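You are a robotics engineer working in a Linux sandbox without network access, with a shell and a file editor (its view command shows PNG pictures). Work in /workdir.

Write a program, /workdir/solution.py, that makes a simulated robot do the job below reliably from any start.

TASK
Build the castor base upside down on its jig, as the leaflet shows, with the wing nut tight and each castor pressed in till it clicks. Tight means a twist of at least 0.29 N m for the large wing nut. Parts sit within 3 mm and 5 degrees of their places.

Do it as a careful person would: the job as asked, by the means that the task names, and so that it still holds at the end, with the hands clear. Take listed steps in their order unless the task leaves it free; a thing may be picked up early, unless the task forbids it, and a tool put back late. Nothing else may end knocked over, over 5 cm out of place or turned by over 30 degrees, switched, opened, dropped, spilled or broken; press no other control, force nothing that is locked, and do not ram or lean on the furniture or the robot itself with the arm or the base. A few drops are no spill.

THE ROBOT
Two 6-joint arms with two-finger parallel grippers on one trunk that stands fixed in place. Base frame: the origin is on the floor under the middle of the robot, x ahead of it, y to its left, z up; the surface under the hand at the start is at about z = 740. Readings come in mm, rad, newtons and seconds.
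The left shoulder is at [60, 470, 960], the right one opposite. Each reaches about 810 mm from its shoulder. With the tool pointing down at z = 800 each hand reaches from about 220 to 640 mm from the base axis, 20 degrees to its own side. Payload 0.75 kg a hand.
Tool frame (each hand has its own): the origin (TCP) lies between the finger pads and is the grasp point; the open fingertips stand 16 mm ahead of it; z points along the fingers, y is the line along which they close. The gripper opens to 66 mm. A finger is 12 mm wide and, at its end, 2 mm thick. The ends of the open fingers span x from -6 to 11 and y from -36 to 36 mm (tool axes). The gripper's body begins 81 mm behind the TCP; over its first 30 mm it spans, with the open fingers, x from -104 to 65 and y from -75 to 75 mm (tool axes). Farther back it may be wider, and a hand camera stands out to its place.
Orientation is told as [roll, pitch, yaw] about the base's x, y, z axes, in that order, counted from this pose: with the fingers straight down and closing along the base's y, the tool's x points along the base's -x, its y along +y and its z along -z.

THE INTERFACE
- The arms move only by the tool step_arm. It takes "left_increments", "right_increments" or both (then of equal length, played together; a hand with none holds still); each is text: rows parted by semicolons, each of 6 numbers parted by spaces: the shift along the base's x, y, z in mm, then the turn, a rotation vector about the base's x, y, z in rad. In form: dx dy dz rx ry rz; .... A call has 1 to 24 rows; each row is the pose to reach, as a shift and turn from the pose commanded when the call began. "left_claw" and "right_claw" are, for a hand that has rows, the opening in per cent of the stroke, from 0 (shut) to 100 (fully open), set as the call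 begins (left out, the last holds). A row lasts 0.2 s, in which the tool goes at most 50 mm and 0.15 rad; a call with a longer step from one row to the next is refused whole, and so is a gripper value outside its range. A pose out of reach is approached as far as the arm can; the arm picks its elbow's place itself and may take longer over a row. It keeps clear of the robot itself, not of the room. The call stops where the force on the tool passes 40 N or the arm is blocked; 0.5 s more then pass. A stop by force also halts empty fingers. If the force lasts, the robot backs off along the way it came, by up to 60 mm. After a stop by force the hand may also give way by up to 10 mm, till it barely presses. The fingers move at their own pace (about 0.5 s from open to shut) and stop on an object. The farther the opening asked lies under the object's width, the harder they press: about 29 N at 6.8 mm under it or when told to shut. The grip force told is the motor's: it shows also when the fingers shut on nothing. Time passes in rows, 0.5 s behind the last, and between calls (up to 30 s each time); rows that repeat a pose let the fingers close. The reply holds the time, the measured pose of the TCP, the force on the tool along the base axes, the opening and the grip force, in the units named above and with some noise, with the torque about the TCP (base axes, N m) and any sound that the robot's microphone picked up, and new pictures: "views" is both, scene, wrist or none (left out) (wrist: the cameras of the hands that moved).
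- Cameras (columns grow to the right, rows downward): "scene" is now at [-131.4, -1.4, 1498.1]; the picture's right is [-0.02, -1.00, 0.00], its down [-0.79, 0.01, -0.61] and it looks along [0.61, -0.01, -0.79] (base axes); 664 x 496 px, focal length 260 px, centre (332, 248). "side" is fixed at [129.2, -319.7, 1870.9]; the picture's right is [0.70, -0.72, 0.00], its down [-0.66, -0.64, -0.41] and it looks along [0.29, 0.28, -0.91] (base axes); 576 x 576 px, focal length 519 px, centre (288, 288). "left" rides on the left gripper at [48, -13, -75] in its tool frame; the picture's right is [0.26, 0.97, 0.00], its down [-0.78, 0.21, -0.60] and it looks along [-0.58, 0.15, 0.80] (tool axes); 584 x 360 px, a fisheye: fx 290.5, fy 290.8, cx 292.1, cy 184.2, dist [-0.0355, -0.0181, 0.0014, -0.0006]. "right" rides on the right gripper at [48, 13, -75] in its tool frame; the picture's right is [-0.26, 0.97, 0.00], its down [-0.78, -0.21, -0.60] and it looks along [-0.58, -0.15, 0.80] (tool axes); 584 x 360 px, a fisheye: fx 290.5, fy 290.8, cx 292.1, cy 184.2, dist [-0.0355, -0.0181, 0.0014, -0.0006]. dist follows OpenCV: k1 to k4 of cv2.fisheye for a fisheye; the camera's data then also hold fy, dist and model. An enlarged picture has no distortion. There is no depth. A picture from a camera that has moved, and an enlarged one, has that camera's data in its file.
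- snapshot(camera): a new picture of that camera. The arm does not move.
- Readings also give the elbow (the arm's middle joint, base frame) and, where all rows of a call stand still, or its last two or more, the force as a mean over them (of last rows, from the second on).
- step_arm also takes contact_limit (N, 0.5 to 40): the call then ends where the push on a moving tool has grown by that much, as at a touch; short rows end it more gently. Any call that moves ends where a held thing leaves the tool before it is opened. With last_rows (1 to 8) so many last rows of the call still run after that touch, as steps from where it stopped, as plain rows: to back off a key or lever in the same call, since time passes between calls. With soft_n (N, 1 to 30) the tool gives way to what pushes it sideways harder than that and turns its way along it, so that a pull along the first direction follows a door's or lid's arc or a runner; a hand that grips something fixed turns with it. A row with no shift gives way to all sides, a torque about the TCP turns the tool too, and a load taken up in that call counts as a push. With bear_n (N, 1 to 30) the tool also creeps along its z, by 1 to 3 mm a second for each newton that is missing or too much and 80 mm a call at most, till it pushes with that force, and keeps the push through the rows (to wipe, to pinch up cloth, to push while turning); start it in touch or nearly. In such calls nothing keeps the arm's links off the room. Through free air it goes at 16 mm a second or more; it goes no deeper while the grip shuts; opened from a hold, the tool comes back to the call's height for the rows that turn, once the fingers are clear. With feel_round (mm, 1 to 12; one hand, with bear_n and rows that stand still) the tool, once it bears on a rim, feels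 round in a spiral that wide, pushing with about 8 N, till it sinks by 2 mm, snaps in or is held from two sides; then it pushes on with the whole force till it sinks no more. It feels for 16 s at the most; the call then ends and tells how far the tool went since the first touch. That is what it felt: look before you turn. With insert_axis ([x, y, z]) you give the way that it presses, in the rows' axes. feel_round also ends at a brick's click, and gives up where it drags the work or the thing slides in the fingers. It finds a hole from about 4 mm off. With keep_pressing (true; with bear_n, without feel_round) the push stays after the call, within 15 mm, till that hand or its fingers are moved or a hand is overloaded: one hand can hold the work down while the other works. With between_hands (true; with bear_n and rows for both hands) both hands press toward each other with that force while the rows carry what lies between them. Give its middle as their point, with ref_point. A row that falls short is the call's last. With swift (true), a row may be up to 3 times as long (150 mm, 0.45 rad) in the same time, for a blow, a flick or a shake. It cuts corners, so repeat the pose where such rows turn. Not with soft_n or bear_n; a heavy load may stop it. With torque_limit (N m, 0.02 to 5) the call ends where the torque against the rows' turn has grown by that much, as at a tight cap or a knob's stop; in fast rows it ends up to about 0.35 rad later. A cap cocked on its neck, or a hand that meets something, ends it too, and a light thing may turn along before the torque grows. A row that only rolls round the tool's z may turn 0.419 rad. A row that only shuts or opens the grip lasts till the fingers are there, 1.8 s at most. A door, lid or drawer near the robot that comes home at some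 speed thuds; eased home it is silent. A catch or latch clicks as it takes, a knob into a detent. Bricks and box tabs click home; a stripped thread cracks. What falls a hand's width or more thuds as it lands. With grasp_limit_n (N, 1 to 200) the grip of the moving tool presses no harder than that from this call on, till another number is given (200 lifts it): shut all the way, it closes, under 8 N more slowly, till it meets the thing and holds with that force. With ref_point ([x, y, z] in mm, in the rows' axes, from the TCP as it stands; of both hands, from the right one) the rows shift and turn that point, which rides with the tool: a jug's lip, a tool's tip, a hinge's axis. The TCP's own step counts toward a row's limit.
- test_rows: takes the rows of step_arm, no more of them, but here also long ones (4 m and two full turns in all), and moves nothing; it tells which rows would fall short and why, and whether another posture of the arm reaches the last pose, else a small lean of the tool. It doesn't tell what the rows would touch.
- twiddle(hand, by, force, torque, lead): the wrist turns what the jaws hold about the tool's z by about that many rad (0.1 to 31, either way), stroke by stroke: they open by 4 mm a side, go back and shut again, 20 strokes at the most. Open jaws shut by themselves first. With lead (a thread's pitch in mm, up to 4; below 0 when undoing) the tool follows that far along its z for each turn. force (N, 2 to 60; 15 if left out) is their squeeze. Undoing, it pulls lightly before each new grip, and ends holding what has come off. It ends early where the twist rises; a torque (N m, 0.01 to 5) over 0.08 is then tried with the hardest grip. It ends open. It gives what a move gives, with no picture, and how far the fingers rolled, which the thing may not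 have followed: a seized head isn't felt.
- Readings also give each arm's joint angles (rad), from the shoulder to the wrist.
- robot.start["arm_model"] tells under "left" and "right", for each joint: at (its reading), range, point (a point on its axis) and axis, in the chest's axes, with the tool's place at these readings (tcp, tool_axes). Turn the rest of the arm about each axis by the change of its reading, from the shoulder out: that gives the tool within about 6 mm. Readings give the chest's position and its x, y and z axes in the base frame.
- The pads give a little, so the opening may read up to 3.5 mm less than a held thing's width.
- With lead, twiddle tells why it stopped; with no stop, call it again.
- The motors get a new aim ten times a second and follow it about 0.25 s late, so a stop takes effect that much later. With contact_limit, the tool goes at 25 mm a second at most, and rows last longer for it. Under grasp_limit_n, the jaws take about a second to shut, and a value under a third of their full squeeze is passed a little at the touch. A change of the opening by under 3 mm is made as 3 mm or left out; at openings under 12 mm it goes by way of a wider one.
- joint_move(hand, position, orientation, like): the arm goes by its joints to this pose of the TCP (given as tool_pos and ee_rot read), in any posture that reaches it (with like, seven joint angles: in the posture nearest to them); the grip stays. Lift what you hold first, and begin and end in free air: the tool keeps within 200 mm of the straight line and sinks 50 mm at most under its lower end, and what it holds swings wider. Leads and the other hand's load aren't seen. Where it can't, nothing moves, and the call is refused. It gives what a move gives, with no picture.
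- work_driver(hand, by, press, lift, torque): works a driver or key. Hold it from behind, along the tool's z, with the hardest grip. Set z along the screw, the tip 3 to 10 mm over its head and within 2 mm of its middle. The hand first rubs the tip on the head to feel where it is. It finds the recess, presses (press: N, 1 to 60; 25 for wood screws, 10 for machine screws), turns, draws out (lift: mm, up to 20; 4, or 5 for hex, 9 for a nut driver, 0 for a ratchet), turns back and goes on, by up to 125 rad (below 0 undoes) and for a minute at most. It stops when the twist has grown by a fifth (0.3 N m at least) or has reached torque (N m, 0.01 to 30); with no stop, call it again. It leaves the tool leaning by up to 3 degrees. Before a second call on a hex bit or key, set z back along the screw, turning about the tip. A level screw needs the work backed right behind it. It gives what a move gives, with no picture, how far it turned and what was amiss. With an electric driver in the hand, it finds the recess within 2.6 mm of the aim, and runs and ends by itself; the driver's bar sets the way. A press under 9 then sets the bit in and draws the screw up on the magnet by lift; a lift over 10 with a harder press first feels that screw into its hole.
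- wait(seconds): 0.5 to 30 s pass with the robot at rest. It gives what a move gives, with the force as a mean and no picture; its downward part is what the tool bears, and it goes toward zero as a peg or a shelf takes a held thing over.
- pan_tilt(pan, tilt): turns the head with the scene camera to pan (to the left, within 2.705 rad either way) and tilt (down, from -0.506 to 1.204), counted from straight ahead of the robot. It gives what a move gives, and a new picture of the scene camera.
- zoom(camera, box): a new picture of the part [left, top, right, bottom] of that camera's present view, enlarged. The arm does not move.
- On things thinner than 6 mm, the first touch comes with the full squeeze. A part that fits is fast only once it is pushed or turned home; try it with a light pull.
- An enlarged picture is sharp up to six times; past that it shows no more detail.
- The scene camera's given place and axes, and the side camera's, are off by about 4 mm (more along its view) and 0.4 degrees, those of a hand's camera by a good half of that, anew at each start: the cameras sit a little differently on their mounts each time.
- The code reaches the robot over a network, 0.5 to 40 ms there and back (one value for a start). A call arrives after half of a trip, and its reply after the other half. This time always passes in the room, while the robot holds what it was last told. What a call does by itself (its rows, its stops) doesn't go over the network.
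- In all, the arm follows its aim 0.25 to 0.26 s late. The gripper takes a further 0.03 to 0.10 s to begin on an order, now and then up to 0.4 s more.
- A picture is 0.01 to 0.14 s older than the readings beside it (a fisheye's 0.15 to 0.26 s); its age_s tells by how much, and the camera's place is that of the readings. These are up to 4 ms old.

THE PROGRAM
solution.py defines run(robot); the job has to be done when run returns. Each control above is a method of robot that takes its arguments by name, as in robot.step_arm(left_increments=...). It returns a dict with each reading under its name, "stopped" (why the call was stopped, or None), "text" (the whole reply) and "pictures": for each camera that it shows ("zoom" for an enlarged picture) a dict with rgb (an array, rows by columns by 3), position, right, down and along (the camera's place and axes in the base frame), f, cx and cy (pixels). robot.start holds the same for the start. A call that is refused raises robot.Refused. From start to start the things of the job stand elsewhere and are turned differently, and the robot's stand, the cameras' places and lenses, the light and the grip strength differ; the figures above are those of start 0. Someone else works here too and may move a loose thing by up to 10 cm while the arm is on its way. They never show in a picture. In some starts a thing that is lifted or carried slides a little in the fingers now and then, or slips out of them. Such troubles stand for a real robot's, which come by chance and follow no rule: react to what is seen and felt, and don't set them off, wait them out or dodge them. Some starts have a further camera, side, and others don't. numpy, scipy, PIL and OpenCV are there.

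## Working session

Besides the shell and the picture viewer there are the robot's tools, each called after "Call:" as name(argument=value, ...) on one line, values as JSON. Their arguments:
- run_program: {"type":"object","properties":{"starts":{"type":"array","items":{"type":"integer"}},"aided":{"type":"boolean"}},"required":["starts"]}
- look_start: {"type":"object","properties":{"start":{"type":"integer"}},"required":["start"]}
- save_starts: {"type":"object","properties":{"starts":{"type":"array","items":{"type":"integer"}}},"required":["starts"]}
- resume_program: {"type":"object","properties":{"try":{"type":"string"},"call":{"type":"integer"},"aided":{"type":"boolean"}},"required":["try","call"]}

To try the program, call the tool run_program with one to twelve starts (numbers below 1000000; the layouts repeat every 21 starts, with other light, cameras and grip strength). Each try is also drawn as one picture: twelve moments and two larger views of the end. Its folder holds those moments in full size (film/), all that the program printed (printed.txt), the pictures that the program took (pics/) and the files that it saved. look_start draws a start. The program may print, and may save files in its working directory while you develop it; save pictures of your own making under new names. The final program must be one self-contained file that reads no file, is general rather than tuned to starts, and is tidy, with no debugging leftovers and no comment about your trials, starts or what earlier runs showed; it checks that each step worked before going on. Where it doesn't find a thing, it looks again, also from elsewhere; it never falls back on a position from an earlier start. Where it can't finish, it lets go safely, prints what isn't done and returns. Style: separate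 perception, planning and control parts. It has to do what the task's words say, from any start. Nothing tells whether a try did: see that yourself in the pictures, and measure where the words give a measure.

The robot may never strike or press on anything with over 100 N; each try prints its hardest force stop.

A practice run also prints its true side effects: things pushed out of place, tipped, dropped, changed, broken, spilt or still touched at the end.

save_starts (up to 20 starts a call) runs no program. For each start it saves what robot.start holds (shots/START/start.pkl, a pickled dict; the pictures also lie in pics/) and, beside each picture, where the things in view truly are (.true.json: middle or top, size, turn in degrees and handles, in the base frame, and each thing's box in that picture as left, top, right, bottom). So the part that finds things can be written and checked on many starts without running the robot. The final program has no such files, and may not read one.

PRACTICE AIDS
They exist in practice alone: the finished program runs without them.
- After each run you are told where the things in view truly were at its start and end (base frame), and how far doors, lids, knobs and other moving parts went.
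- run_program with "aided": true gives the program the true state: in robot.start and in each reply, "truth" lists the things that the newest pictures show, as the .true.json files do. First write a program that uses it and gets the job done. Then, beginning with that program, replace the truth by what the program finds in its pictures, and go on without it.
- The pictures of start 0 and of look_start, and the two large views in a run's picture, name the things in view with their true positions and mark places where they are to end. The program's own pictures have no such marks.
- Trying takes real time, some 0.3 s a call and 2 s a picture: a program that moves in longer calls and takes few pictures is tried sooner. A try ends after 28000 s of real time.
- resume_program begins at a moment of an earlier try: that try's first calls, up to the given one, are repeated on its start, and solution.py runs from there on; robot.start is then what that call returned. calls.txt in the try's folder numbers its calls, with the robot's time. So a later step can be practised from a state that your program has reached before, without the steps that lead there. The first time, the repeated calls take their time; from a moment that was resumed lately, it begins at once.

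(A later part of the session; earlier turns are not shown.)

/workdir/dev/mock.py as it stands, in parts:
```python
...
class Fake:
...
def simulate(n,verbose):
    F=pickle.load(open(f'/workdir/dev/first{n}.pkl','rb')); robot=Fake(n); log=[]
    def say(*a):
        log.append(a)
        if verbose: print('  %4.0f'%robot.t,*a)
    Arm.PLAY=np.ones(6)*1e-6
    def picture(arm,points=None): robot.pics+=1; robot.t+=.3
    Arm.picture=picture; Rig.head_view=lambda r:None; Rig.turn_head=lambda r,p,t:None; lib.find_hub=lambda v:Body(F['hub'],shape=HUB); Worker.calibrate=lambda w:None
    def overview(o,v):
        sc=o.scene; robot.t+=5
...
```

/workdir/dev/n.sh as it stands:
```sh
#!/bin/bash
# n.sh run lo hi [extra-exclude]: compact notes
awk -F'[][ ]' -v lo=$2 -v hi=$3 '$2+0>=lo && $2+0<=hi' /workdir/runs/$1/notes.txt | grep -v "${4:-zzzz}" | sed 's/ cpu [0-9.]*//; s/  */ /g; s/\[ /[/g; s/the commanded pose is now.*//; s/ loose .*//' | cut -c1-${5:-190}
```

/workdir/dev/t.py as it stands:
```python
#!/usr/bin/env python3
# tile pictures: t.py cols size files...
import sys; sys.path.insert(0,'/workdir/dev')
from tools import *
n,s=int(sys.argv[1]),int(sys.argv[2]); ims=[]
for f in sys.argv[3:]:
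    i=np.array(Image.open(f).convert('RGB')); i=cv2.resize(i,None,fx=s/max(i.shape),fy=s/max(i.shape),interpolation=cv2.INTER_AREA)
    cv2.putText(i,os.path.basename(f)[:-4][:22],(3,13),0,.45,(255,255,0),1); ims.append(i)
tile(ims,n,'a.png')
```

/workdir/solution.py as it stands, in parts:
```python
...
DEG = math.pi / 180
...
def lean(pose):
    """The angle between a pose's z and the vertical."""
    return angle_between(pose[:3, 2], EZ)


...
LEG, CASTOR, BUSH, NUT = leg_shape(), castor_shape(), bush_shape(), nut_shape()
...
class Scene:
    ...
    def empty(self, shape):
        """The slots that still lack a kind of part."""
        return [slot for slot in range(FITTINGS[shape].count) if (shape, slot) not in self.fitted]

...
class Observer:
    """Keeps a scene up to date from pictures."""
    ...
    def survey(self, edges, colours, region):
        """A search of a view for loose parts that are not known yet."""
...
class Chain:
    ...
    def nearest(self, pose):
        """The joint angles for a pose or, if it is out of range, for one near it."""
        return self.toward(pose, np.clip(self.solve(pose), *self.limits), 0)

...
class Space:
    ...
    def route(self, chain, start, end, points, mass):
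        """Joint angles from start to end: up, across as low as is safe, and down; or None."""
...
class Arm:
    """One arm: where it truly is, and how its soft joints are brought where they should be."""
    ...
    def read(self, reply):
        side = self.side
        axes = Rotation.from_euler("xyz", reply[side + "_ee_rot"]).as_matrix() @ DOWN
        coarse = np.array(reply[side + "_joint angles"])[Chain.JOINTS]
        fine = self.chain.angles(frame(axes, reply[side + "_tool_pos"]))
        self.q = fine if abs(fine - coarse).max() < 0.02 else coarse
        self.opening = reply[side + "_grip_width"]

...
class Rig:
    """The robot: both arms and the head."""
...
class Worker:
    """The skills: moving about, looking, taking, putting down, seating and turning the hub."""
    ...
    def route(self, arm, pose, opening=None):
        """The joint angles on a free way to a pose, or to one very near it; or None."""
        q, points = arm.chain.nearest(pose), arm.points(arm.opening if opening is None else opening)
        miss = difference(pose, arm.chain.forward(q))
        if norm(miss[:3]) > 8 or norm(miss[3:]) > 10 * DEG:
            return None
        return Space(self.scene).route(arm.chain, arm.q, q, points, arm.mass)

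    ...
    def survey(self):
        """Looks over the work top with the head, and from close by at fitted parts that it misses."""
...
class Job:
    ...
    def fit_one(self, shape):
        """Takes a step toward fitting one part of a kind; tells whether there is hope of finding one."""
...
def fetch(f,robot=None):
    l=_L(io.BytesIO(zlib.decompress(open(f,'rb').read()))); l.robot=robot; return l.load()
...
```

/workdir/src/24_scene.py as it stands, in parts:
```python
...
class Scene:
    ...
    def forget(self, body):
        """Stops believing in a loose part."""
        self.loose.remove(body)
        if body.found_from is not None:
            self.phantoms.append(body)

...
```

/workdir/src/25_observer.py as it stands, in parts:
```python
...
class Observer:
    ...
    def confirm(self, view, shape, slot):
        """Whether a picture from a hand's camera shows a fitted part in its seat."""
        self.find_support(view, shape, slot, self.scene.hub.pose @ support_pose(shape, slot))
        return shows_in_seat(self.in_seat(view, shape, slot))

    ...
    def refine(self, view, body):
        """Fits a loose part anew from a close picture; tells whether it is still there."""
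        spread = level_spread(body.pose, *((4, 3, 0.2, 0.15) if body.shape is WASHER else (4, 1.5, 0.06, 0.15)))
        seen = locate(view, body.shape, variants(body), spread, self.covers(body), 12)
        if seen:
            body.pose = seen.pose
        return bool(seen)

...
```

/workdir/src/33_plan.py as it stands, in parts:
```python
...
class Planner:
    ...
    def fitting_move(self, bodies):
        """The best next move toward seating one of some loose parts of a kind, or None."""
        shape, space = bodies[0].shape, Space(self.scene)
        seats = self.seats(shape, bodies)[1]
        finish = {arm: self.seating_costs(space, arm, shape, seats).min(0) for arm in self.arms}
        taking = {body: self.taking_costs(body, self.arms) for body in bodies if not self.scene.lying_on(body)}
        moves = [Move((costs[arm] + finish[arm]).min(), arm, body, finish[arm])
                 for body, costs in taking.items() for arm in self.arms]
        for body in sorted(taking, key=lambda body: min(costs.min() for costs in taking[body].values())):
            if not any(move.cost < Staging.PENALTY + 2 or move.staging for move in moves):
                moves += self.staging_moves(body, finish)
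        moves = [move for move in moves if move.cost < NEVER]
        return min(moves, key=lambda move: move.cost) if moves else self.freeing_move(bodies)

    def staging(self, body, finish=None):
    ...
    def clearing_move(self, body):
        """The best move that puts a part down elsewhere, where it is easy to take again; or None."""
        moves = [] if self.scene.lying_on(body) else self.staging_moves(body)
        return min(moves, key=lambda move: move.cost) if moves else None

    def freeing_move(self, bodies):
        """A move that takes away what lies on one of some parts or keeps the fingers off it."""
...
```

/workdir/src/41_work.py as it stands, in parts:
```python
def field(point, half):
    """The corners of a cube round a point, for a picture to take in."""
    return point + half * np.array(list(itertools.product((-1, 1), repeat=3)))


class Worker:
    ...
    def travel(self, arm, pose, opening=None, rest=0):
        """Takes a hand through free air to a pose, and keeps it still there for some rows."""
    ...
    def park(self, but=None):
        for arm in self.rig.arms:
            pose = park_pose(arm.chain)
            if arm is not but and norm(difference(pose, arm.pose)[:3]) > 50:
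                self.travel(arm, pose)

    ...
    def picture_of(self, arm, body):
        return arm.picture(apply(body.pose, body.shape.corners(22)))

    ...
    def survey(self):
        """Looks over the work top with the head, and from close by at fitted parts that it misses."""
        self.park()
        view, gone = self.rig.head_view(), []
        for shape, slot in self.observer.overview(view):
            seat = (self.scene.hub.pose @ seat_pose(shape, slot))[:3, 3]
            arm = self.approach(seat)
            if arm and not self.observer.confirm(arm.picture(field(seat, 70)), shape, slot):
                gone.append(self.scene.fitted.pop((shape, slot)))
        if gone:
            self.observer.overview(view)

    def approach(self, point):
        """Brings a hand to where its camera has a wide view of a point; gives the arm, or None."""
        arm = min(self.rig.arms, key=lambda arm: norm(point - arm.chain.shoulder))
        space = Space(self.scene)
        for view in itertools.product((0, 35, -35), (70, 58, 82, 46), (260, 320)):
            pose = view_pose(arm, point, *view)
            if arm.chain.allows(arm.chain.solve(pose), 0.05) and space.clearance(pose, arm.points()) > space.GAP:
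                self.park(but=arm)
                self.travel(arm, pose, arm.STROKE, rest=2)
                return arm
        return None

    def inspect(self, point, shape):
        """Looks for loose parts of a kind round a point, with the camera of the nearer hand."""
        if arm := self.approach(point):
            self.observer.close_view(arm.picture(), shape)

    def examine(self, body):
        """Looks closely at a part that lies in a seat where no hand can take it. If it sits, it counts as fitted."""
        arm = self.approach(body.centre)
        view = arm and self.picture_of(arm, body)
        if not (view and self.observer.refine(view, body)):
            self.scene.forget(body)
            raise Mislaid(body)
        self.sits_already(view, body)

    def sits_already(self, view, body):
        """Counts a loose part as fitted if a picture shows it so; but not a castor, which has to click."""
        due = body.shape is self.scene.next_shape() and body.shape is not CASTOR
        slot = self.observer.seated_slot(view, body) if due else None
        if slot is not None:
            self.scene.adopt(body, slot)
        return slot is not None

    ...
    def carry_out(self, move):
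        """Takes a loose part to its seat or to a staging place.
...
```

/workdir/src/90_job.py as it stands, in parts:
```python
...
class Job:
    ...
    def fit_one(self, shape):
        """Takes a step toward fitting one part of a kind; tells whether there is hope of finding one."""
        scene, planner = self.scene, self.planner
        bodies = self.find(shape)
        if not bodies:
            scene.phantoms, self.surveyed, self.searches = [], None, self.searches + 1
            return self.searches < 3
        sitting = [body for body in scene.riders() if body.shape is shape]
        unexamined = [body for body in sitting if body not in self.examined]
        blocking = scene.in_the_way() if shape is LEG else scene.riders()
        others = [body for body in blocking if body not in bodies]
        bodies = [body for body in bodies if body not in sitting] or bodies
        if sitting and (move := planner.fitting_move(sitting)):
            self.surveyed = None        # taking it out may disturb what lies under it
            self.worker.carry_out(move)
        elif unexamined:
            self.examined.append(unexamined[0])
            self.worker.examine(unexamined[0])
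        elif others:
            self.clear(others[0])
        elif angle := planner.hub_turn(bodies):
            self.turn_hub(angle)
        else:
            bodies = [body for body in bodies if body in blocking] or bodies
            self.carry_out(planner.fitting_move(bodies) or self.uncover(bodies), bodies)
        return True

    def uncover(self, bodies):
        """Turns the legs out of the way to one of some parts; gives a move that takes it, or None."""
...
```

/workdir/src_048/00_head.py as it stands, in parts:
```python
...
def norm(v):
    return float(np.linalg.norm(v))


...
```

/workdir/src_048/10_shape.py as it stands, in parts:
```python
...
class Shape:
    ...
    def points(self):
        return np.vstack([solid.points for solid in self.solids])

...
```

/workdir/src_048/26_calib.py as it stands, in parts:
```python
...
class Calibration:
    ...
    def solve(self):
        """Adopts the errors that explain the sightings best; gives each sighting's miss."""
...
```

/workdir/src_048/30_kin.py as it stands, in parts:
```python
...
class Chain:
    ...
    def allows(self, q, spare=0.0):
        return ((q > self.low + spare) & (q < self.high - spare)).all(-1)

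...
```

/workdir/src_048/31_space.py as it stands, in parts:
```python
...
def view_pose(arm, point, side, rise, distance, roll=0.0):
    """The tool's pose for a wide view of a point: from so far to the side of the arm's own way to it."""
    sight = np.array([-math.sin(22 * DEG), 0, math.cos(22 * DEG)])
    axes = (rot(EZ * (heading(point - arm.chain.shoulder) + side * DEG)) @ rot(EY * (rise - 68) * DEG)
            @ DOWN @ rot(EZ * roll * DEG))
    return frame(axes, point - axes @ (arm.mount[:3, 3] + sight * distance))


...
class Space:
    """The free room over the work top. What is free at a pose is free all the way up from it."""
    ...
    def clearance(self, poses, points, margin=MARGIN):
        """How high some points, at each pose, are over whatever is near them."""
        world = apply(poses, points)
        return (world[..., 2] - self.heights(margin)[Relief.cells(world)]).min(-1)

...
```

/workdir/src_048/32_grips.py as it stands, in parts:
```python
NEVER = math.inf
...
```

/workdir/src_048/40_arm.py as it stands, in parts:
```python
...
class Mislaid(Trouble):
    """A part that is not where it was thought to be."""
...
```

```bash
cd /workdir; for s in 57 38 40 41; do echo == $s; grep -a -A3 "BLINDED" runs/049_start$s/notes.txt | grep -a "BLINDED\|EXAMINE\|MOVE" | cut -c1-120; grep -a "TROUBLE\|STOP\|LOST\|REFUSED" runs/049_start$s/notes.txt | cut -c1-210;  awk '/MOVE/{n=0;s=0} /look miss/{n++} / slide/{s++} /FITTED/{printf "%s:%d/%d ",$4,n,s}' runs/049_start$s/notes.txt; echo; grep -ac "HEARD.*snap" runs/049_start$s/notes.txt; done
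```

```text
== 57
[631 720s] BLINDED
[631 720s] EXAMINE bush [342.4 125.  790.8]
[775 890s] BLINDED
[775 890s] EXAMINE bush [ 561.1 -168.9  790.4]
[61 77s]     refine bush LOST s0.00 n0 d[0. 0. 0. 0. 0. 0.]  cpu 0.2
[63 79s] TROUBLE Mislaid the bush is not where it was ['fit_one', 'clear', 'carry_out', '_', 'carry_out', 'sight']
[332 385s]     find_released leg LOST s0.00 n0 d[0. 0. 0. 0. 0. 0.] leg  s0.66 n531 d[11.5 -8.3  1.6  0.8  0.5 12.1]  cpu 0.3
[535 629s] STOP stopped in row 13 (left hand): the held thing left the tool; the commanded pose is now the measured one
[631 720s] TROUBLE Replan  ['fit_one', 'carry_out', '_', 'carry_out', 'seat', 'finish']
[775 890s] TROUBLE Replan  ['fit_one', 'carry_out', '_', 'carry_out', 'seat', 'finish']
leg:5/0 leg:5/0 leg:6/1 leg:4/0 leg:3/0 clamp:3/0 washer:5/0 wing:3/0 bush:3/0 bush:3/0 bush:3/0 bush:4/0 bush:3/0 castor:3/0 castor:3/0 castor:3/0 castor:3/0 castor:4/0 
5
== 38
[639 739s] BLINDED
[639 739s] MOVE right castor [ 375.  -294.6  760.2] cost 5.1 staging
[875 1012s] BLINDED
[875 1012s] EXAMINE bush [362.2  56.5 792.3]
[111 138s] STOP stopped in row 4 (left hand): the held thing left the tool; the commanded pose is now the measured one
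[111 138s] TROUBLE Stopped the left arm stopped: stopped in row 4 (left hand): the held thing left the tool; the commanded pose is now the measured one ['fit_one', 'carry_out', '_', 'carry_out', '_', 'lift', 't
[639 739s] TROUBLE Replan  ['fit_one', 'carry_out', '_', 'carry_out', 'seat', 'finish']
[751 878s] TROUBLE Trouble the fingers did not close on the bush as planned ['fit_one', 'carry_out', '_', 'carry_out', '_', 'grasp']
[793 916s]     find_released bush LOST s0.00 n0 d[0. 0. 0. 0. 0. 0.] bush LOST s0.00 n0 d[0. 0. 0. 0. 0. 0.]  cpu 0.3
[793 916s] TROUBLE Mislaid the bush is not where it was ['fit_one', 'carry_out', '_', 'carry_out', 'seat', 'finish', '_', 'release']
[875 1012s] TROUBLE Replan  ['fit_one', 'carry_out', '_', 'carry_out', 'seat', 'finish']
[881 1028s]     refine bush LOST s0.00 n0 d[0. 0. 0. 0. 0. 0.]  cpu 0.2
[881 1028s] TROUBLE Mislaid the bush is not where it was ['fit_one', '_', 'examine']
leg:5/0 leg:5/0 leg:4/0 leg:5/0 leg:4/0 clamp:3/0 washer:4/0 wing:4/0 bush:0/0 bush:3/0 bush:3/0 bush:3/0 bush:3/0 castor:3/0 castor:4/0 castor:4/1 castor:5/0 castor:3/0 
5
== 40
[629 710s] BLINDED
[629 710s] EXAMINE bush [ 349.4 -116.   791.1]
[784 892s] BLINDED
[784 892s] EXAMINE bush [315.   74.9 791. ]
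[237 286s] STOP stopped in row 4 (left hand): the held thing left the tool; the commanded pose is now the measured one
[237 286s] TROUBLE Stopped the left arm stopped: stopped in row 4 (left hand): the held thing left the tool; the commanded pose is now the measured one ['fit_one', 'carry_out', '_', 'carry_out', '_', 'lift', 't
[266 311s] STOP stopped in row 1 (left hand): the held thing left the tool; the commanded pose is now the measured one
[266 311s] TROUBLE Stopped the left arm stopped: stopped in row 1 (left hand): the held thing left the tool; the commanded pose is now the measured one ['fit_one', 'carry_out', '_', 'carry_out', 'seat', 'sight'
[629 710s] TROUBLE Replan  ['fit_one', 'carry_out', '_', 'carry_out', 'seat', 'finish']
[784 892s] TROUBLE Replan  ['fit_one', 'carry_out', '_', 'carry_out', 'seat', 'finish']
[963 1116s]     find_support leg LOST s0.00 n0 d[0. 0. 0. 0. 0. 0.]  cpu 0.3
leg:5/0 leg:3/0 leg:5/0 leg:5/0 leg:5/0 clamp:3/0 washer:4/0 wing:5/0 bush:3/0 bush:4/0 bush:4/0 bush:3/0 bush:5/0 castor:4/0 castor:3/0 castor:4/0 castor:6/0 castor:5/0 
5
== 41
[677 803s] BLINDED
[677 803s] EXAMINE bush [405.9  79.2 790.9]
[803 941s] BLINDED
[803 941s] EXAMINE bush [367.   48.5 790.9]
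[235 288s]     find_load leg LOST s0.00 n0 d[0. 0. 0. 0. 0. 0.]  cpu 0.3
[237 290s]     find_load leg LOST s0.00 n0 d[0. 0. 0. 0. 0. 0.]  cpu 0.3
[239 292s]     find_load leg LOST s0.00 n0 d[0. 0. 0. 0. 0. 0.]  cpu 0.3
[239 292s] TROUBLE Trouble the leg and its seat are not both to be seen ['fit_one', 'carry_out', '_', 'carry_out', 'seat', 'sight']
[243 299s] STOP stopped in row 4 (left hand): the held thing left the tool; the commanded pose is now the measured one
[243 299s] TROUBLE Stopped the left arm stopped: stopped in row 4 (left hand): the held thing left the tool; the commanded pose is now the measured one ['recover', 'put_down', 'travel', 'follow', 'send']
[394 483s]     find_load leg LOST s0.00 n0 d[0. 0. 0. 0. 0. 0.]  cpu 0.3
[401 490s]     find_released leg LOST s0.00 n0 d[0. 0. 0. 0. 0. 0.] leg  s0.64 n356 d[-12.1  -3.8  -0.4   0.3   2.1   8.9]  cpu 0.3
[677 803s] TROUBLE Replan  ['fit_one', 'carry_out', '_', 'carry_out', 'seat', 'finish']
[803 941s] TROUBLE Replan  ['fit_one', 'carry_out', '_', 'carry_out', 'seat', 'finish']
leg:5/0 leg:5/0 leg:5/0 leg:6/2 leg:7/2 clamp:3/0 washer:3/0 wing:3/0 bush:3/0 bush:3/0 bush:3/0 bush:3/0 bush:5/0 castor:3/0 castor:4/0 castor:4/0 castor:3/0 castor:4/0 
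5
```

```bash
cd /workdir; dev/n.sh 049_start38 639 905 "sync\|find_load\|find_support\|look miss\|lift" 170 | cut -c1-170; python3 dev/t.py 3 480 runs/049_start38/s/0793.jpg runs/049_start38/s/0881.jpg runs/049_start38/s/0875.jpg
```

```text
[639 739s] find_released bush s0.70 n139 d[-0.4 -0. 0.3 0.2 -0.6 0. ] 
[639 739s] seated_slot leg s0.77 n168 d[-1.2 -0.6 0.6 -0.1 -0.2 -0.2] 0
[639 739s] BLINDED
[639 739s] TROUBLE Replan ['fit_one', 'carry_out', '_', 'carry_out', 'seat', 'finish']
[639 739s] MOVE right castor [375. -294.6 760.2] cost 5.1 staging
[641 750s] refine castor s0.73 n295 d[-0.6 0.8 1. -0. 0.4 0.2] 
[648 756s] grasp 332 tilt 31 q [0.45 0.73 1.52 0.05 1.43 0.07] miss [0.9 0.6 0.2 0.3 -0.6 0. ] width 38.4 of 40.0 F [1.3 0.5 0.1]
[656 768s] release [707.6 -330.8 761.2] off [1.4 0. 0.9 0.1 -0.4 -0.1] tilt 32 q [0.16 0.87 1.24 0.39 0.52 2.54] F [-6.3 -0.4 4.8]
[660 772s] find_released castor s0.72 n324 d[1.7 -0.7 0.2 -0. 0.2 0.1] 
[674 777s] overview turned -104.9 fitted 8 missing {}
[674 777s] MOVE right bush [455.7 -316.7 751.7] cost 4.0 staging
[678 795s] refine bush s0.79 n131 d[-0.8 -0.3 0.2 -3.6 1.4 0.5] 
[678 795s] seated_slot None
[685 802s] grasp 193 tilt 5 q [0.31 0.55 1.79 0.14 0.78 1.93] miss [0.4 0.4 0.6 -0.1 0.2 0.3] width 23.5 of 25.0 F [-1.8 0.4 0.7]
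[694 816s] release [556. -604. 739.7] off [2. -0.4 1.3 -0.1 -0.3 -0.2] tilt 5 q [-0.27 0.74 1.43 0.02 0.87 -2.67] F [-6.5 2.8 8.9]
[698 819s] find_released bush s0.77 n143 d[1.4 0.3 1.3 1.4 1.4 -0. ] 
[712 825s] overview turned -104.9 fitted 8 missing {}
[712 825s] EXAMINE bush [447.3 -274.9 790.5]
[716 838s] refine bush s0.69 n142 d[-0.6 -0. 0.5 0.1 0.7 0. ] 
[716 838s] seated_slot leg s0.77 n245 d[-0.4 -0.8 0.5 -0. -0.2 0.2] 0
[716 838s] FITTED bush 0
[716 838s] MOVE right bush [557.6 -604. 753. ] cost 0.3 
[720 844s] refine bush s0.75 n151 d[-0.9 -0.5 0.8 -1.6 -1.2 0.1] 
[720 844s] seated_slot None
[724 848s] grasp 254 tilt 1 q [-0.27 0.8 1.29 0.01 1.03 -0.06] miss [-0.3 0.3 -0.1 0.4 0.4 -0.1] width 23.5 of 25.0 F [-4.7 1.2 0.5]
[737 862s] release [301.4 -96. 779.3] off [-0.6 -1.4 5.7 -0.2 0.2 -0.1] tilt 1 q [0.99 0.52 1.66 0.01 0.96 0.97] F [-1.3 -3.6 1.5]
[741 865s] find_released bush s0.71 n140 d[0.4 -1.1 -0.3 0.1 -0.5 0. ] 
[741 865s] seated_slot leg s0.80 n202 d[-0.5 -0.4 1.3 0. -0. 0.7] 4
[741 865s] FITTED bush 4
[741 865s] MOVE right bush [372.7 -604.2 753.6] cost 2.3 
[745 872s] refine bush s0.75 n179 d[-0.1 0.6 0.2 0.1 -0. 0. ] 
[745 872s] seated_slot None
[751 878s] grasp 68 tilt 24 q [-0.2 0.48 2.01 -0.44 0.9 2.44] miss [-1. -0.9 0.8 -0.1 0. 0. ] width 0.0 of 25.0 F [-1.7 0.7 0.3]
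[751 878s] TROUBLE Trouble the fingers did not close on the bush as planned ['fit_one', 'carry_out', '_', 'carry_out', '_', 'grasp']
[766 884s] overview turned -104.8 fitted 10 missing {}
[766 884s] MOVE right bush [430. -638.3 752. ] cost 2.2 
[770 892s] refine bush s0.81 n117 d[-0.3 1.4 1.6 -0.8 1.4 0. ] 
[770 892s] seated_slot None
[776 897s] grasp 339 tilt 25 q [-0.39 0.79 1.41 -0.05 1.37 -0.06] miss [0.9 -0.6 0.1 0.1 -0.1 -0. ] width 23.8 of 25.0 F [-0.4 0.7 0.2]
[789 913s] release [660.6 -192.4 778.8] off [-0.7 -1.1 4.5 -0.3 0.1 -0.2] tilt 25 q [0.46 0.98 0.86 -0.12 0.87 -2.78] F [10. 5.2 -2.1]
[793 916s] find_released bush LOST s0.00 n0 d[0. 0. 0. 0. 0. 0.] bush LOST s0.00 n0 d[0. 0. 0. 0. 0. 0.] 
[793 916s] TROUBLE Mislaid the bush is not where it was ['fit_one', 'carry_out', '_', 'carry_out', 'seat', 'finish', '_', 'release']
[808 924s] overview turned -105.0 fitted 10 missing {}
[808 924s] EXAMINE bush [659.6 -194.2 790.1]
[812 938s] refine bush s0.72 n144 d[-0.3 0.1 1. -0.3 -1.5 -0. ] 
[812 938s] seated_slot leg s0.76 n224 d[-0.9 -1.5 0.3 0.2 -0.2 -0.7] 1
[812 938s] FITTED bush 1
[812 938s] MOVE right bush [275.9 -420. 751.8] cost 2.9 
[816 943s] refine bush s0.79 n149 d[1. 0.7 1.5 -0.4 -0.8 0. ] 
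[816 943s] seated_slot None
[824 950s] grasp 54 tilt 41 q [0.31 0.56 2.05 -0.07 1.22 -0.05] miss [0.5 0.3 -0.3 -0. -0.5 -0.1] width 23.2 of 25.0 F [-0.2 0.1 -0.1]
[837 964s] release [424.5 95.8 780.2] off [-0.5 0.6 7. 0.1 -0. -0.1] tilt 38 q [0.89 0.94 1.01 0.56 0.66 2.3 ] F [-3.5 -3.7 0.4]
[841 968s] find_released bush s0.78 n138 d[-0.4 -0. -0.4 0. -0. -0. ] 
[841 968s] seated_slot leg s0.76 n135 d[0.3 0.1 1.3 0.2 0.2 0.7] 3
[841 968s] FITTED bush 3
[841 968s] TURN 96
[851 983s] find_leg leg s0.76 n586 d[1.8 0.8 0.6 -0.1 0.1 1.6] 
[851 983s] turned 96.6 -> -7.5
[851 983s] MOVE right bush [399. -476. 752.3] cost 1.0 
[856 992s] refine bush s0.77 n172 d[0.9 2.5 1.4 0. 0.2 0.1] 
[856 992s] seated_slot None
[859 996s] grasp 229 tilt 16 q [0.14 0.39 2.14 -0.42 0.67 2.05] miss [0.9 0.1 1.3 0. -0.2 -0.1] width 23.2 of 25.0 F [-2.7 -0.4 6.4]
[871 1009s] release [362. 56.6 779.2] off [-0.2 0.4 5.5 -0. -0. -0. ] tilt 16 q [1.07 0.87 1.02 -0.06 0.96 0.39] F [-3.2 -8.2 -0.2]
[875 1012s] find_released bush s0.72 n142 d[0.2 -0.1 1. -0.3 -0. -0. ] 
[875 1012s] seated_slot leg s0.77 n182 d[-0.5 0.1 1.2 0.3 -0. -0.1] 2
[875 1012s] BLINDED
[875 1012s] TROUBLE Replan ['fit_one', 'carry_out', '_', 'carry_out', 'seat', 'finish']
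[875 1012s] EXAMINE bush [362.2 56.5 792.3]
[881 1028s] refine bush LOST s0.00 n0 d[0. 0. 0. 0. 0. 0.] 
[881 1028s] TROUBLE Mislaid the bush is not where it was ['fit_one', '_', 'examine']
[895 1033s] overview turned -10.1 fitted 12 missing {}
[895 1033s] EXAMINE bush [362.2 57.7 791.2]
[899 1046s] refine bush s0.66 n141 d[-0.1 0.5 0.1 -0.1 0.3 -0. ] 
[899 1046s] seated_slot leg s0.78 n196 d[-0.2 2.2 1.1 -0. -0. -1. ] 2
[899 1046s] FITTED bush 2
```

View /workdir/viz/a.png

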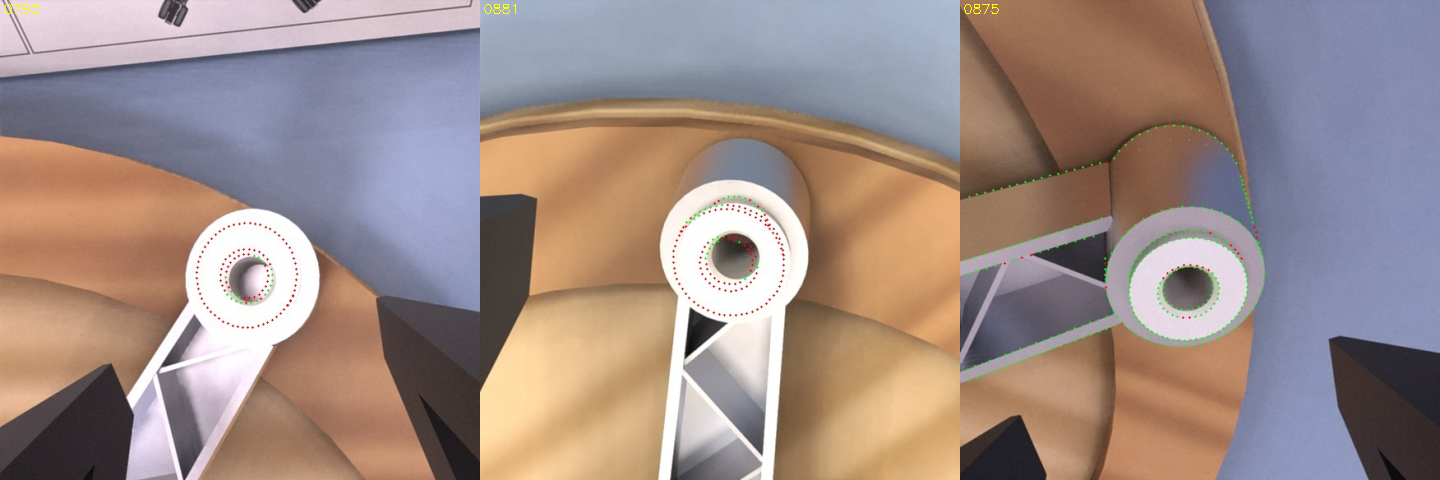

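```bash
cd /workdir; cp -r src src_049; cat > /tmp/e.py <<'E'
import sys; sys.path.insert(0,'/workdir/dev'); from sub import sub
sub('41_work.py',
('''            arm = self.approach(seat)
            if arm and not self.observer.confirm(arm.picture(field(seat, 70)), shape, slot):
                gone.append(self.scene.fitted.pop((shape, slot)))
''','''            shown = True
            for arm in self.approaches(seat):
                if shown := self.observer.confirm(arm.picture(field(seat, 70)), shape, slot):
                    break
            if not shown:
                gone.append(self.scene.fitted.pop((shape, slot)))
'''),
('''    def approach(self, point):
        """Brings a hand to where its camera has a wide view of a point; gives the arm, or None."""
        arm = min(self.rig.arms, key=lambda arm: norm(point - arm.chain.shoulder))
        space = Space(self.scene)
        for view in itertools.product((0, 35, -35), (70, 58, 82, 46), (260, 320)):
            pose = view_pose(arm, point, *view)
            if arm.chain.allows(arm.chain.solve(pose), 0.05) and space.clearance(pose, arm.points()) > space.GAP:
                self.park(but=arm)
                self.travel(arm, pose, arm.STROKE, rest=2)
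                return arm
        return None
''','''    def approaches(self, point):
        """Brings the nearer hand to wide views of a point, from one side after another; yields the arm at each."""
        arm = min(self.rig.arms, key=lambda arm: norm(point - arm.chain.shoulder))
        space, rises = Space(self.scene), [70, 58, 82, 46]
        for side in (0, 35, -35):
            for view in itertools.product(rises, (260, 320)):
                pose = view_pose(arm, point, side, *view)
                if arm.chain.allows(arm.chain.solve(pose), 0.05) and space.clearance(pose, arm.points()) > space.GAP:
                    self.park(but=arm)
                    self.travel(arm, pose, arm.STROKE, rest=2)
                    yield arm
                    rises.sort()        # from lower down, glare falls elsewhere
                    break
'''),
('''        if arm := self.approach(point):
''','''        if arm := next(self.approaches(point), None):
'''),
('''        arm = self.approach(body.centre)
        view = arm and self.picture_of(arm, body)
        if not (view and self.observer.refine(view, body)):
            self.scene.forget(body)
            raise Mislaid(body)
        self.sits_already(view, body)
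''','''        seen = False
        for arm in self.approaches(body.centre):
            view = self.picture_of(arm, body)
            if self.observer.refine(view, body):
                seen = True
                if self.sits_already(view, body):
                    return
        if not seen:
            self.scene.forget(body)
            raise Mislaid(body)
'''))
sub('33_plan.py',
('''        moves = [move for move in moves if move.cost < NEVER]
        return min(moves, key=lambda move: move.cost) if moves else self.freeing_move(bodies)
''','''        return min((move for move in moves if move.cost < NEVER), key=lambda move: move.cost, default=None)
'''),
('''        return min(moves, key=lambda move: move.cost) if moves else None
''','''        return min(moves, key=lambda move: move.cost, default=None)
'''))
sub('90_job.py',
('''            self.carry_out(planner.fitting_move(bodies) or self.uncover(bodies), bodies)
''','''            move = planner.fitting_move(bodies) or planner.freeing_move(bodies) or self.uncover(bodies)
            self.carry_out(move, bodies)
'''))
E
python3 /tmp/e.py; grep -n "approach" src/*.py dev/mock.py dev/dbg.py | grep -v 32_grips; dev/all.sh 0 1 3 7 10 11 2>&1 | tail; awk 'length>120{print FILENAME": "FNR": "length}' src/*.py
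```

```text
src/41_work.py:84:            for arm in self.approaches(seat):
src/41_work.py:92:    def approaches(self, point):
src/41_work.py:108:        if arm := next(self.approaches(point), None):
src/41_work.py:114:        for arm in self.approaches(body.centre):
0 ok t 865 cpu 39 calls 545 pics 125 stage 5 turns 8 tuck 0 {'bush': 1.05, 'leg': 0.95, 'cast': 0.99, 'clam': 1.16, 'wash': 0.83, 'wing': 1.14}
1 ok t 864 cpu 44 calls 556 pics 129 stage 7 turns 6 tuck 0 {'bush': 0.93, 'leg': 0.76, 'cast': 1.06, 'clam': 1.2, 'wash': 0.94, 'wing': 1.17}
3 ok t 915 cpu 31 calls 569 pics 128 stage 6 turns 8 tuck 2 {'cast': 1.59, 'leg': 0.93, 'clam': 1.16, 'wash': 0.82, 'wing': 1.05, 'bush': 0.73}
7 ok t 811 cpu 30 calls 512 pics 120 stage 4 turns 6 tuck 0 {'bush': 0.97, 'leg': 0.91, 'cast': 1.18, 'clam': 1.29, 'wash': 0.94, 'wing': 1.17}
10 ok t 852 cpu 33 calls 527 pics 123 stage 5 turns 6 tuck 0 {'bush': 0.64, 'leg': 0.93, 'clam': 1.24, 'wash': 1.0, 'wing': 1.06, 'cast': 1.04}
11 ok t 983 cpu 48 calls 618 pics 138 stage 10 turns 6 tuck 1 {'bush': 0.87, 'leg': 0.94, 'cast': 1.01, 'clam': 1.51, 'wash': 1.12, 'wing': 1.02}
```

```bash
cd /workdir; cat > /tmp/a.py <<'E'
exec(open('/workdir/dev/lib.py').read())
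class R: pass
D='/workdir/runs/049_start38/'
views=[fetch(D+'o/%s_refine.pkl'%n,R())[1] for n in('0881','0899')]
j=fetch(D+'st/0875.pkl',R()); sc=j.scene
def travel(w,arm,pose,opening=None,rest=0):
    assert w.route(arm,pose,opening) is not None; arm.q=arm.chain.nearest(pose); print('travel',arm.side,pose[:3,3],round(180-lean(pose)/DEG))
Worker.travel=travel
it=iter(views*2); Arm.picture=lambda a,p=None:next(it)
j.fit_one(BUSH); print(sc.empty(BUSH),j.examined)
print([a.side for a in j.worker.approaches(sc.centre+[150,-120,50])])
# survey with a doubted part
it=iter(views*2); Rig.head_view=lambda r:None; calls=[]
Observer.overview=lambda o,v:calls.append(1) or [(BUSH,2)]*(len(calls)==1)
j.worker.survey(); print(sc.empty(BUSH),calls)
E
OMP_NUM_THREADS=1 python3 /tmp/a.py; cat src/*.py > solution.py; python3 -m py_compile solution.py; grep -n "print(\|open(\|pickle\|import " solution.py; grep -n -i "#.*\(trial\|start [0-9]\|earlier\|debug\|todo\|run \)" solution.py; sed -n '/^class Job/,$p' solution.py | sed -n 55,100p; cp solution.py final_050.py
```

```text
travel right [ 330. -550. 1080.] 0
travel left [348.901  99.762 954.182] 2
travel left [267.64  104.395 922.779] 22
[] [<__main__.Body object at 0x7f50bb6bc7a0>, <__main__.Body object at 0x7f50bb6bc710>, <__main__.Body object at 0x7f50bb7f2330>]
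travel left [ 330.  550. 1080.] 0
travel right [ 582.623 -248.1    946.446] 10
travel right [ 602.747 -303.712  927.261] 22
travel right [ 539.563 -197.924  927.261] 22
['right', 'right', 'right']
travel right [ 330. -550. 1080.] 0
travel left [349.821  99.822 940.017] 2
travel left [268.552 104.321 908.614] 22
[] [1]
6:import contextlib
7:import dataclasses
8:import functools
9:import itertools
10:import math
12:import cv2
13:import numpy as np
14:from scipy.spatial import ConvexHull, KDTree
15:from scipy.spatial.transform import Rotation
3253:                print(f"Trying again: {trouble}.")
3367:            print(f"Looking again: {trouble}.")
3374:        print("Not done: nothing is built, since the hub's place could not be measured.")
3378:    print("Not done: " + "; ".join(job.undone()) + "." if job.undone() else "The castor base is built.")
            return self.fit_one(shape)
        elif abs(scene.turned) > 2.5 * DEG and self.returns < 8:
            self.returns += 1
            self.turn_hub(-scene.turned)
        else:
            worker.park()
            return False
        return True

    def fit_one(self, shape):
        """Takes a step toward fitting one part of a kind; tells whether there is hope of finding one."""
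        scene, planner = self.scene, self.planner
        bodies = self.find(shape)
        if not bodies:
            scene.phantoms, self.surveyed, self.searches = [], None, self.searches + 1
            return self.searches < 3
        sitting = [body for body in scene.riders() if body.shape is shape]
        unexamined = [body for body in sitting if body not in self.examined]
        blocking = scene.in_the_way() if shape is LEG else scene.riders()
        others = [body for body in blocking if body not in bodies]
        bodies = [body for body in bodies if body not in sitting] or bodies
        if sitting and (move := planner.fitting_move(sitting)):
            self.surveyed = None        # taking it out may disturb what lies under it
            self.worker.carry_out(move)
        elif unexamined:
            self.examined.append(unexamined[0])
            self.worker.examine(unexamined[0])
        elif others:
            self.clear(others[0])
        elif angle := planner.hub_turn(bodies):
            self.turn_hub(angle)
        else:
            bodies = [body for body in bodies if body in blocking] or bodies
            move = planner.fitting_move(bodies) or planner.freeing_move(bodies) or self.uncover(bodies)
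            self.carry_out(move, bodies)
        return True

    def uncover(self, bodies):
        """Turns the legs out of the way to one of some parts; gives a move that takes it, or None."""
        choice = self.planner.freeing_turn(bodies)
        if choice is None:
            return None
        body, angle = choice
        self.worker.turn_hub(angle)
        return self.planner.fitting_move([body]) or self.planner.clearing_move(body)
```

Call:
run_program(starts=[105,106,107,108])

```text
start 105: the program ran to its end; ended at 1131 s after 978 calls; force stops 0; side effects: none; picture: runs/050_start105/film.png
truly, at the start (base frame, mm): stool leg middle [405.0, 237.0, 760.0], turned 5.0 degrees; castor bush middle [279.0, -311.0, 752.0], turned 180.0 degrees; stool leg middle [338.0, 379.0, 760.0], turned -111.0 degrees; castor bush middle [358.0, -165.0, 752.0], turned -89.0 degrees; stool leg middle [452.0, 390.0, 760.0], turned 89.0 degrees; castor bush middle [290.0, -134.0, 750.0], turned -36.0 degrees; stool leg middle [514.0, 373.0, 760.0], turned 90.0 degrees; castor bush middle [597.0, -15.0, 764.0], turned 129.0 degrees; stool leg middle [646.0, 360.0, 760.0], turned -109.0 degrees; castor bush middle [484.0, -227.0, 752.0], turned 160.0 degrees; clamp disc middle [670.0, -269.0, 748.0], turned -97.0 degrees; clamp washer middle [330.0, -250.0, 763.0], turned -90.0 degrees; stool castor middle [293.0, -167.0, 761.0], turned 28.0 degrees; stool castor middle [663.0, -341.0, 761.0], turned -1.0 degrees; stool castor middle [448.0, -515.0, 761.0], turned 132.0 degrees; stool castor middle [536.0, -255.0, 761.0], turned 74.0 degrees
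truly, at the end (base frame, mm): stool leg middle [400.0, 84.0, 782.0], turned 146.0 degrees; castor bush middle [340.0, 124.0, 790.0], turned -93.0 degrees; stool leg middle [541.0, 130.0, 782.0], turned 70.0 degrees; castor bush middle [346.0, -105.0, 790.0], turned -176.0 degrees; stool leg middle [541.0, -102.0, 782.0], turned -70.0 degrees; castor bush middle [566.0, -169.0, 790.0], turned 80.0 degrees; stool leg middle [403.0, -60.0, 782.0], turned -142.0 degrees; castor bush middle [565.0, 198.0, 790.0], turned 76.0 degrees; stool leg middle [623.0, 17.0, 782.0], turned 2.0 degrees; castor bush middle [696.0, 20.0, 790.0], turned 32.0 degrees; clamp disc middle [500.0, 14.0, 810.0], turned 116.0 degrees; clamp washer middle [500.0, 14.0, 819.0], turned -54.0 degrees; stool castor middle [572.0, -157.0, 810.0], turned 63.0 degrees; stool castor middle [567.0, 184.0, 810.0], turned -81.0 degrees; stool castor middle [341.0, -117.0, 810.0], turned -111.0 degrees; stool castor middle [702.0, 32.0, 810.0], turned 63.0 degrees
The castor base is built.

start 106: the program ran to its end; ended at 1194 s after 1020 calls; force stops 0; side effects: none; picture: runs/050_start106/film.png
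truly, at the start (base frame, mm): stool leg middle [298.0, 334.0, 760.0], turned 112.0 degrees; castor bush middle [543.0, -489.0, 765.0], turned -34.0 degrees; stool leg middle [389.0, 299.0, 760.0], turned -90.0 degrees; castor bush middle [398.0, -108.0, 764.0], turned -103.0 degrees; stool leg middle [448.0, 234.0, 760.0], turned 93.0 degrees; castor bush middle [335.0, -461.0, 752.0], turned 110.0 degrees; stool leg middle [535.0, 260.0, 760.0], turned 93.0 degrees; castor bush middle [655.0, -466.0, 752.0], turned 89.0 degrees; stool leg middle [679.0, 220.0, 760.0], turned -97.0 degrees; castor bush middle [661.0, -114.0, 764.0], turned 138.0 degrees; clamp disc middle [625.0, -337.0, 748.0], turned -65.0 degrees; clamp washer middle [330.0, -350.0, 763.0], turned -90.0 degrees; stool castor middle [620.0, -593.0, 761.0], turned -118.0 degrees; stool castor middle [273.0, -498.0, 761.0], turned 147.0 degrees; stool castor middle [672.0, -285.0, 761.0], turned 53.0 degrees; stool castor middle [442.0, -602.0, 761.0], turned 86.0 degrees
truly, at the end (base frame, mm): stool leg middle [398.0, -151.0, 782.0], turned -147.0 degrees; castor bush middle [349.0, 39.0, 790.0], turned 131.0 degrees; stool leg middle [544.0, 31.0, 782.0], turned 69.0 degrees; castor bush middle [695.0, -95.0, 790.0], turned -123.0 degrees; stool leg middle [623.0, -90.0, 782.0], turned -3.0 degrees; castor bush middle [337.0, -190.0, 790.0], turned 123.0 degrees; stool leg middle [405.0, -7.0, 782.0], turned 141.0 degrees; castor bush middle [571.0, 98.0, 790.0], turned -111.0 degrees; stool leg middle [538.0, -201.0, 782.0], turned -72.0 degrees; castor bush middle [561.0, -269.0, 790.0], turned 64.0 degrees; clamp disc middle [500.0, -84.0, 810.0], turned 66.0 degrees; clamp washer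 middle [501.0, -85.0, 819.0], turned -88.0 degrees; stool castor middle [348.0, 53.0, 810.0], turned 94.0 degrees; stool castor middle [689.0, -82.0, 810.0], turned 115.0 degrees; stool castor middle [549.0, -278.0, 810.0], turned -145.0 degrees; stool castor middle [334.0, -204.0, 810.0], turned -102.0 degrees
The castor base is built.

start 107: the program ran to its end; ended at 1118 s after 995 calls; force stops 0; side effects: none; picture: runs/050_start107/film.png
truly, at the start (base frame, mm): stool leg middle [346.0, 357.0, 760.0], turned 102.0 degrees; castor bush middle [273.0, -368.0, 752.0], turned 140.0 degrees; stool leg middle [376.0, 193.0, 760.0], turned -4.0 degrees; castor bush middle [557.0, -516.0, 752.0], turned 41.0 degrees; stool leg middle [446.0, 368.0, 760.0], turned 90.0 degrees; castor bush middle [620.0, -98.0, 764.0], turned -107.0 degrees; stool leg middle [521.0, 344.0, 760.0], turned 85.0 degrees; castor bush middle [676.0, -425.0, 752.0], turned 23.0 degrees; stool leg middle [692.0, 320.0, 760.0], turned 179.0 degrees; castor bush middle [456.0, -156.0, 764.0], turned 12.0 degrees; clamp disc middle [702.0, -330.0, 748.0], turned -71.0 degrees; clamp washer middle [330.0, -300.0, 763.0], turned -90.0 degrees; stool castor middle [497.0, -283.0, 761.0], turned -131.0 degrees; stool castor middle [631.0, -353.0, 761.0], turned -128.0 degrees; stool castor middle [625.0, -507.0, 761.0], turned 36.0 degrees; stool castor middle [695.0, -253.0, 761.0], turned -99.0 degrees
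truly, at the end (base frame, mm): stool leg middle [400.0, -105.0, 782.0], turned -146.0 degrees; castor bush middle [340.0, -145.0, 790.0], turned 124.0 degrees; stool leg middle [403.0, 40.0, 782.0], turned 142.0 degrees; castor bush middle [565.0, 150.0, 790.0], turned 94.0 degrees; stool leg middle [623.0, -37.0, 782.0], turned -2.0 degrees; castor bush middle [566.0, -218.0, 790.0], turned 135.0 degrees; stool leg middle [541.0, 82.0, 782.0], turned 70.0 degrees; castor bush middle [346.0, 84.0, 790.0], turned 49.0 degrees; stool leg middle [541.0, -150.0, 782.0], turned -70.0 degrees; castor bush middle [695.0, -39.0, 790.0], turned 88.0 degrees; clamp disc middle [501.0, -34.0, 810.0], turned 76.0 degrees; clamp washer middle [501.0, -35.0, 819.0], turned -104.0 degrees; stool castor middle [568.0, 136.0, 810.0], turned -78.0 degrees; stool castor middle [353.0, -141.0, 810.0], turned 18.0 degrees; stool castor middle [695.0, -53.0, 810.0], turned -91.0 degrees; stool castor middle [552.0, -219.0, 810.0], turned -175.0 degrees
The castor base is built.

start 108: the program ran to its end; ended at 1269 s after 1095 calls; force stops 0; side effects: none; picture: runs/050_start108/film.png
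truly, at the start (base frame, mm): stool leg middle [343.0, 250.0, 760.0], turned -71.0 degrees; castor bush middle [397.0, -242.0, 752.0], turned -103.0 degrees; stool leg middle [439.0, 300.0, 760.0], turned 93.0 degrees; castor bush middle [475.0, -278.0, 752.0], turned 119.0 degrees; stool leg middle [504.0, 278.0, 760.0], turned 90.0 degrees; castor bush middle [449.0, -526.0, 752.0], turned 12.0 degrees; stool leg middle [564.0, 323.0, 760.0], turned 90.0 degrees; castor bush middle [315.0, -177.0, 752.0], turned 115.0 degrees; stool leg middle [675.0, 298.0, 760.0], turned 108.0 degrees; castor bush middle [470.0, -367.0, 764.0], turned 170.0 degrees; clamp disc middle [731.0, -325.0, 748.0], turned -86.0 degrees; clamp washer middle [380.0, -300.0, 763.0], turned -90.0 degrees; stool castor middle [333.0, -257.0, 761.0], turned -40.0 degrees; stool castor middle [423.0, -92.0, 773.0], turned -104.0 degrees; stool castor middle [688.0, -393.0, 761.0], turned 4.0 degrees; stool castor middle [456.0, -403.0, 761.0], turned 55.0 degrees
truly, at the end (base frame, mm): stool leg middle [455.0, 42.0, 782.0], turned 141.0 degrees; castor bush middle [393.0, -149.0, 790.0], turned 104.0 degrees; stool leg middle [674.0, -41.0, 782.0], turned -3.0 degrees; castor bush middle [746.0, -45.0, 790.0], turned 177.0 degrees; stool leg middle [583.0, -153.0, 782.0], turned -75.0 degrees; castor bush middle [400.0, 88.0, 790.0], turned -35.0 degrees; stool leg middle [595.0, 80.0, 782.0], turned 69.0 degrees; castor bush middle [621.0, 147.0, 790.0], turned -61.0 degrees; stool leg middle [451.0, -106.0, 782.0], turned -144.0 degrees; castor bush middle [602.0, -223.0, 790.0], turned -122.0 degrees; clamp disc middle [550.0, -36.0, 810.0], turned -3.0 degrees; clamp washer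 middle [551.0, -34.0, 819.0], turned -92.0 degrees; stool castor middle [598.0, -237.0, 810.0], turned -107.0 degrees; stool castor middle [613.0, 136.0, 810.0], turned -125.0 degrees; stool castor middle [395.0, -163.0, 810.0], turned -83.0 degrees; stool castor middle [401.0, 74.0, 810.0], turned -85.0 degrees
The castor base is built.
```

```bash
cd /workdir; ls runs/050_start105 runs/050_start105/film; head -5 runs/050_start105/calls.txt | cut -c1-300; for s in 105 106 107 108; do grep -aci "snap" runs/050_start$s/calls.txt; done
```

```text
runs/050_start105:
calls.txt
film
film.png
pics
printed.txt
solution.py

runs/050_start105/film:
00_0s.png
01_35s.png
02_83s.png
03_142s.png
04_196s.png
05_277s.png
06_391s.png
07_538s.png
08_698s.png
09_864s.png
10_1015s.png
11_1131s.png
1 0.8 s joint_move
2 3.5 s step_arm
3 4.2 s joint_move
4 7.5 s step_arm
5 8.7 s pan_tilt
0
0
0
0
```

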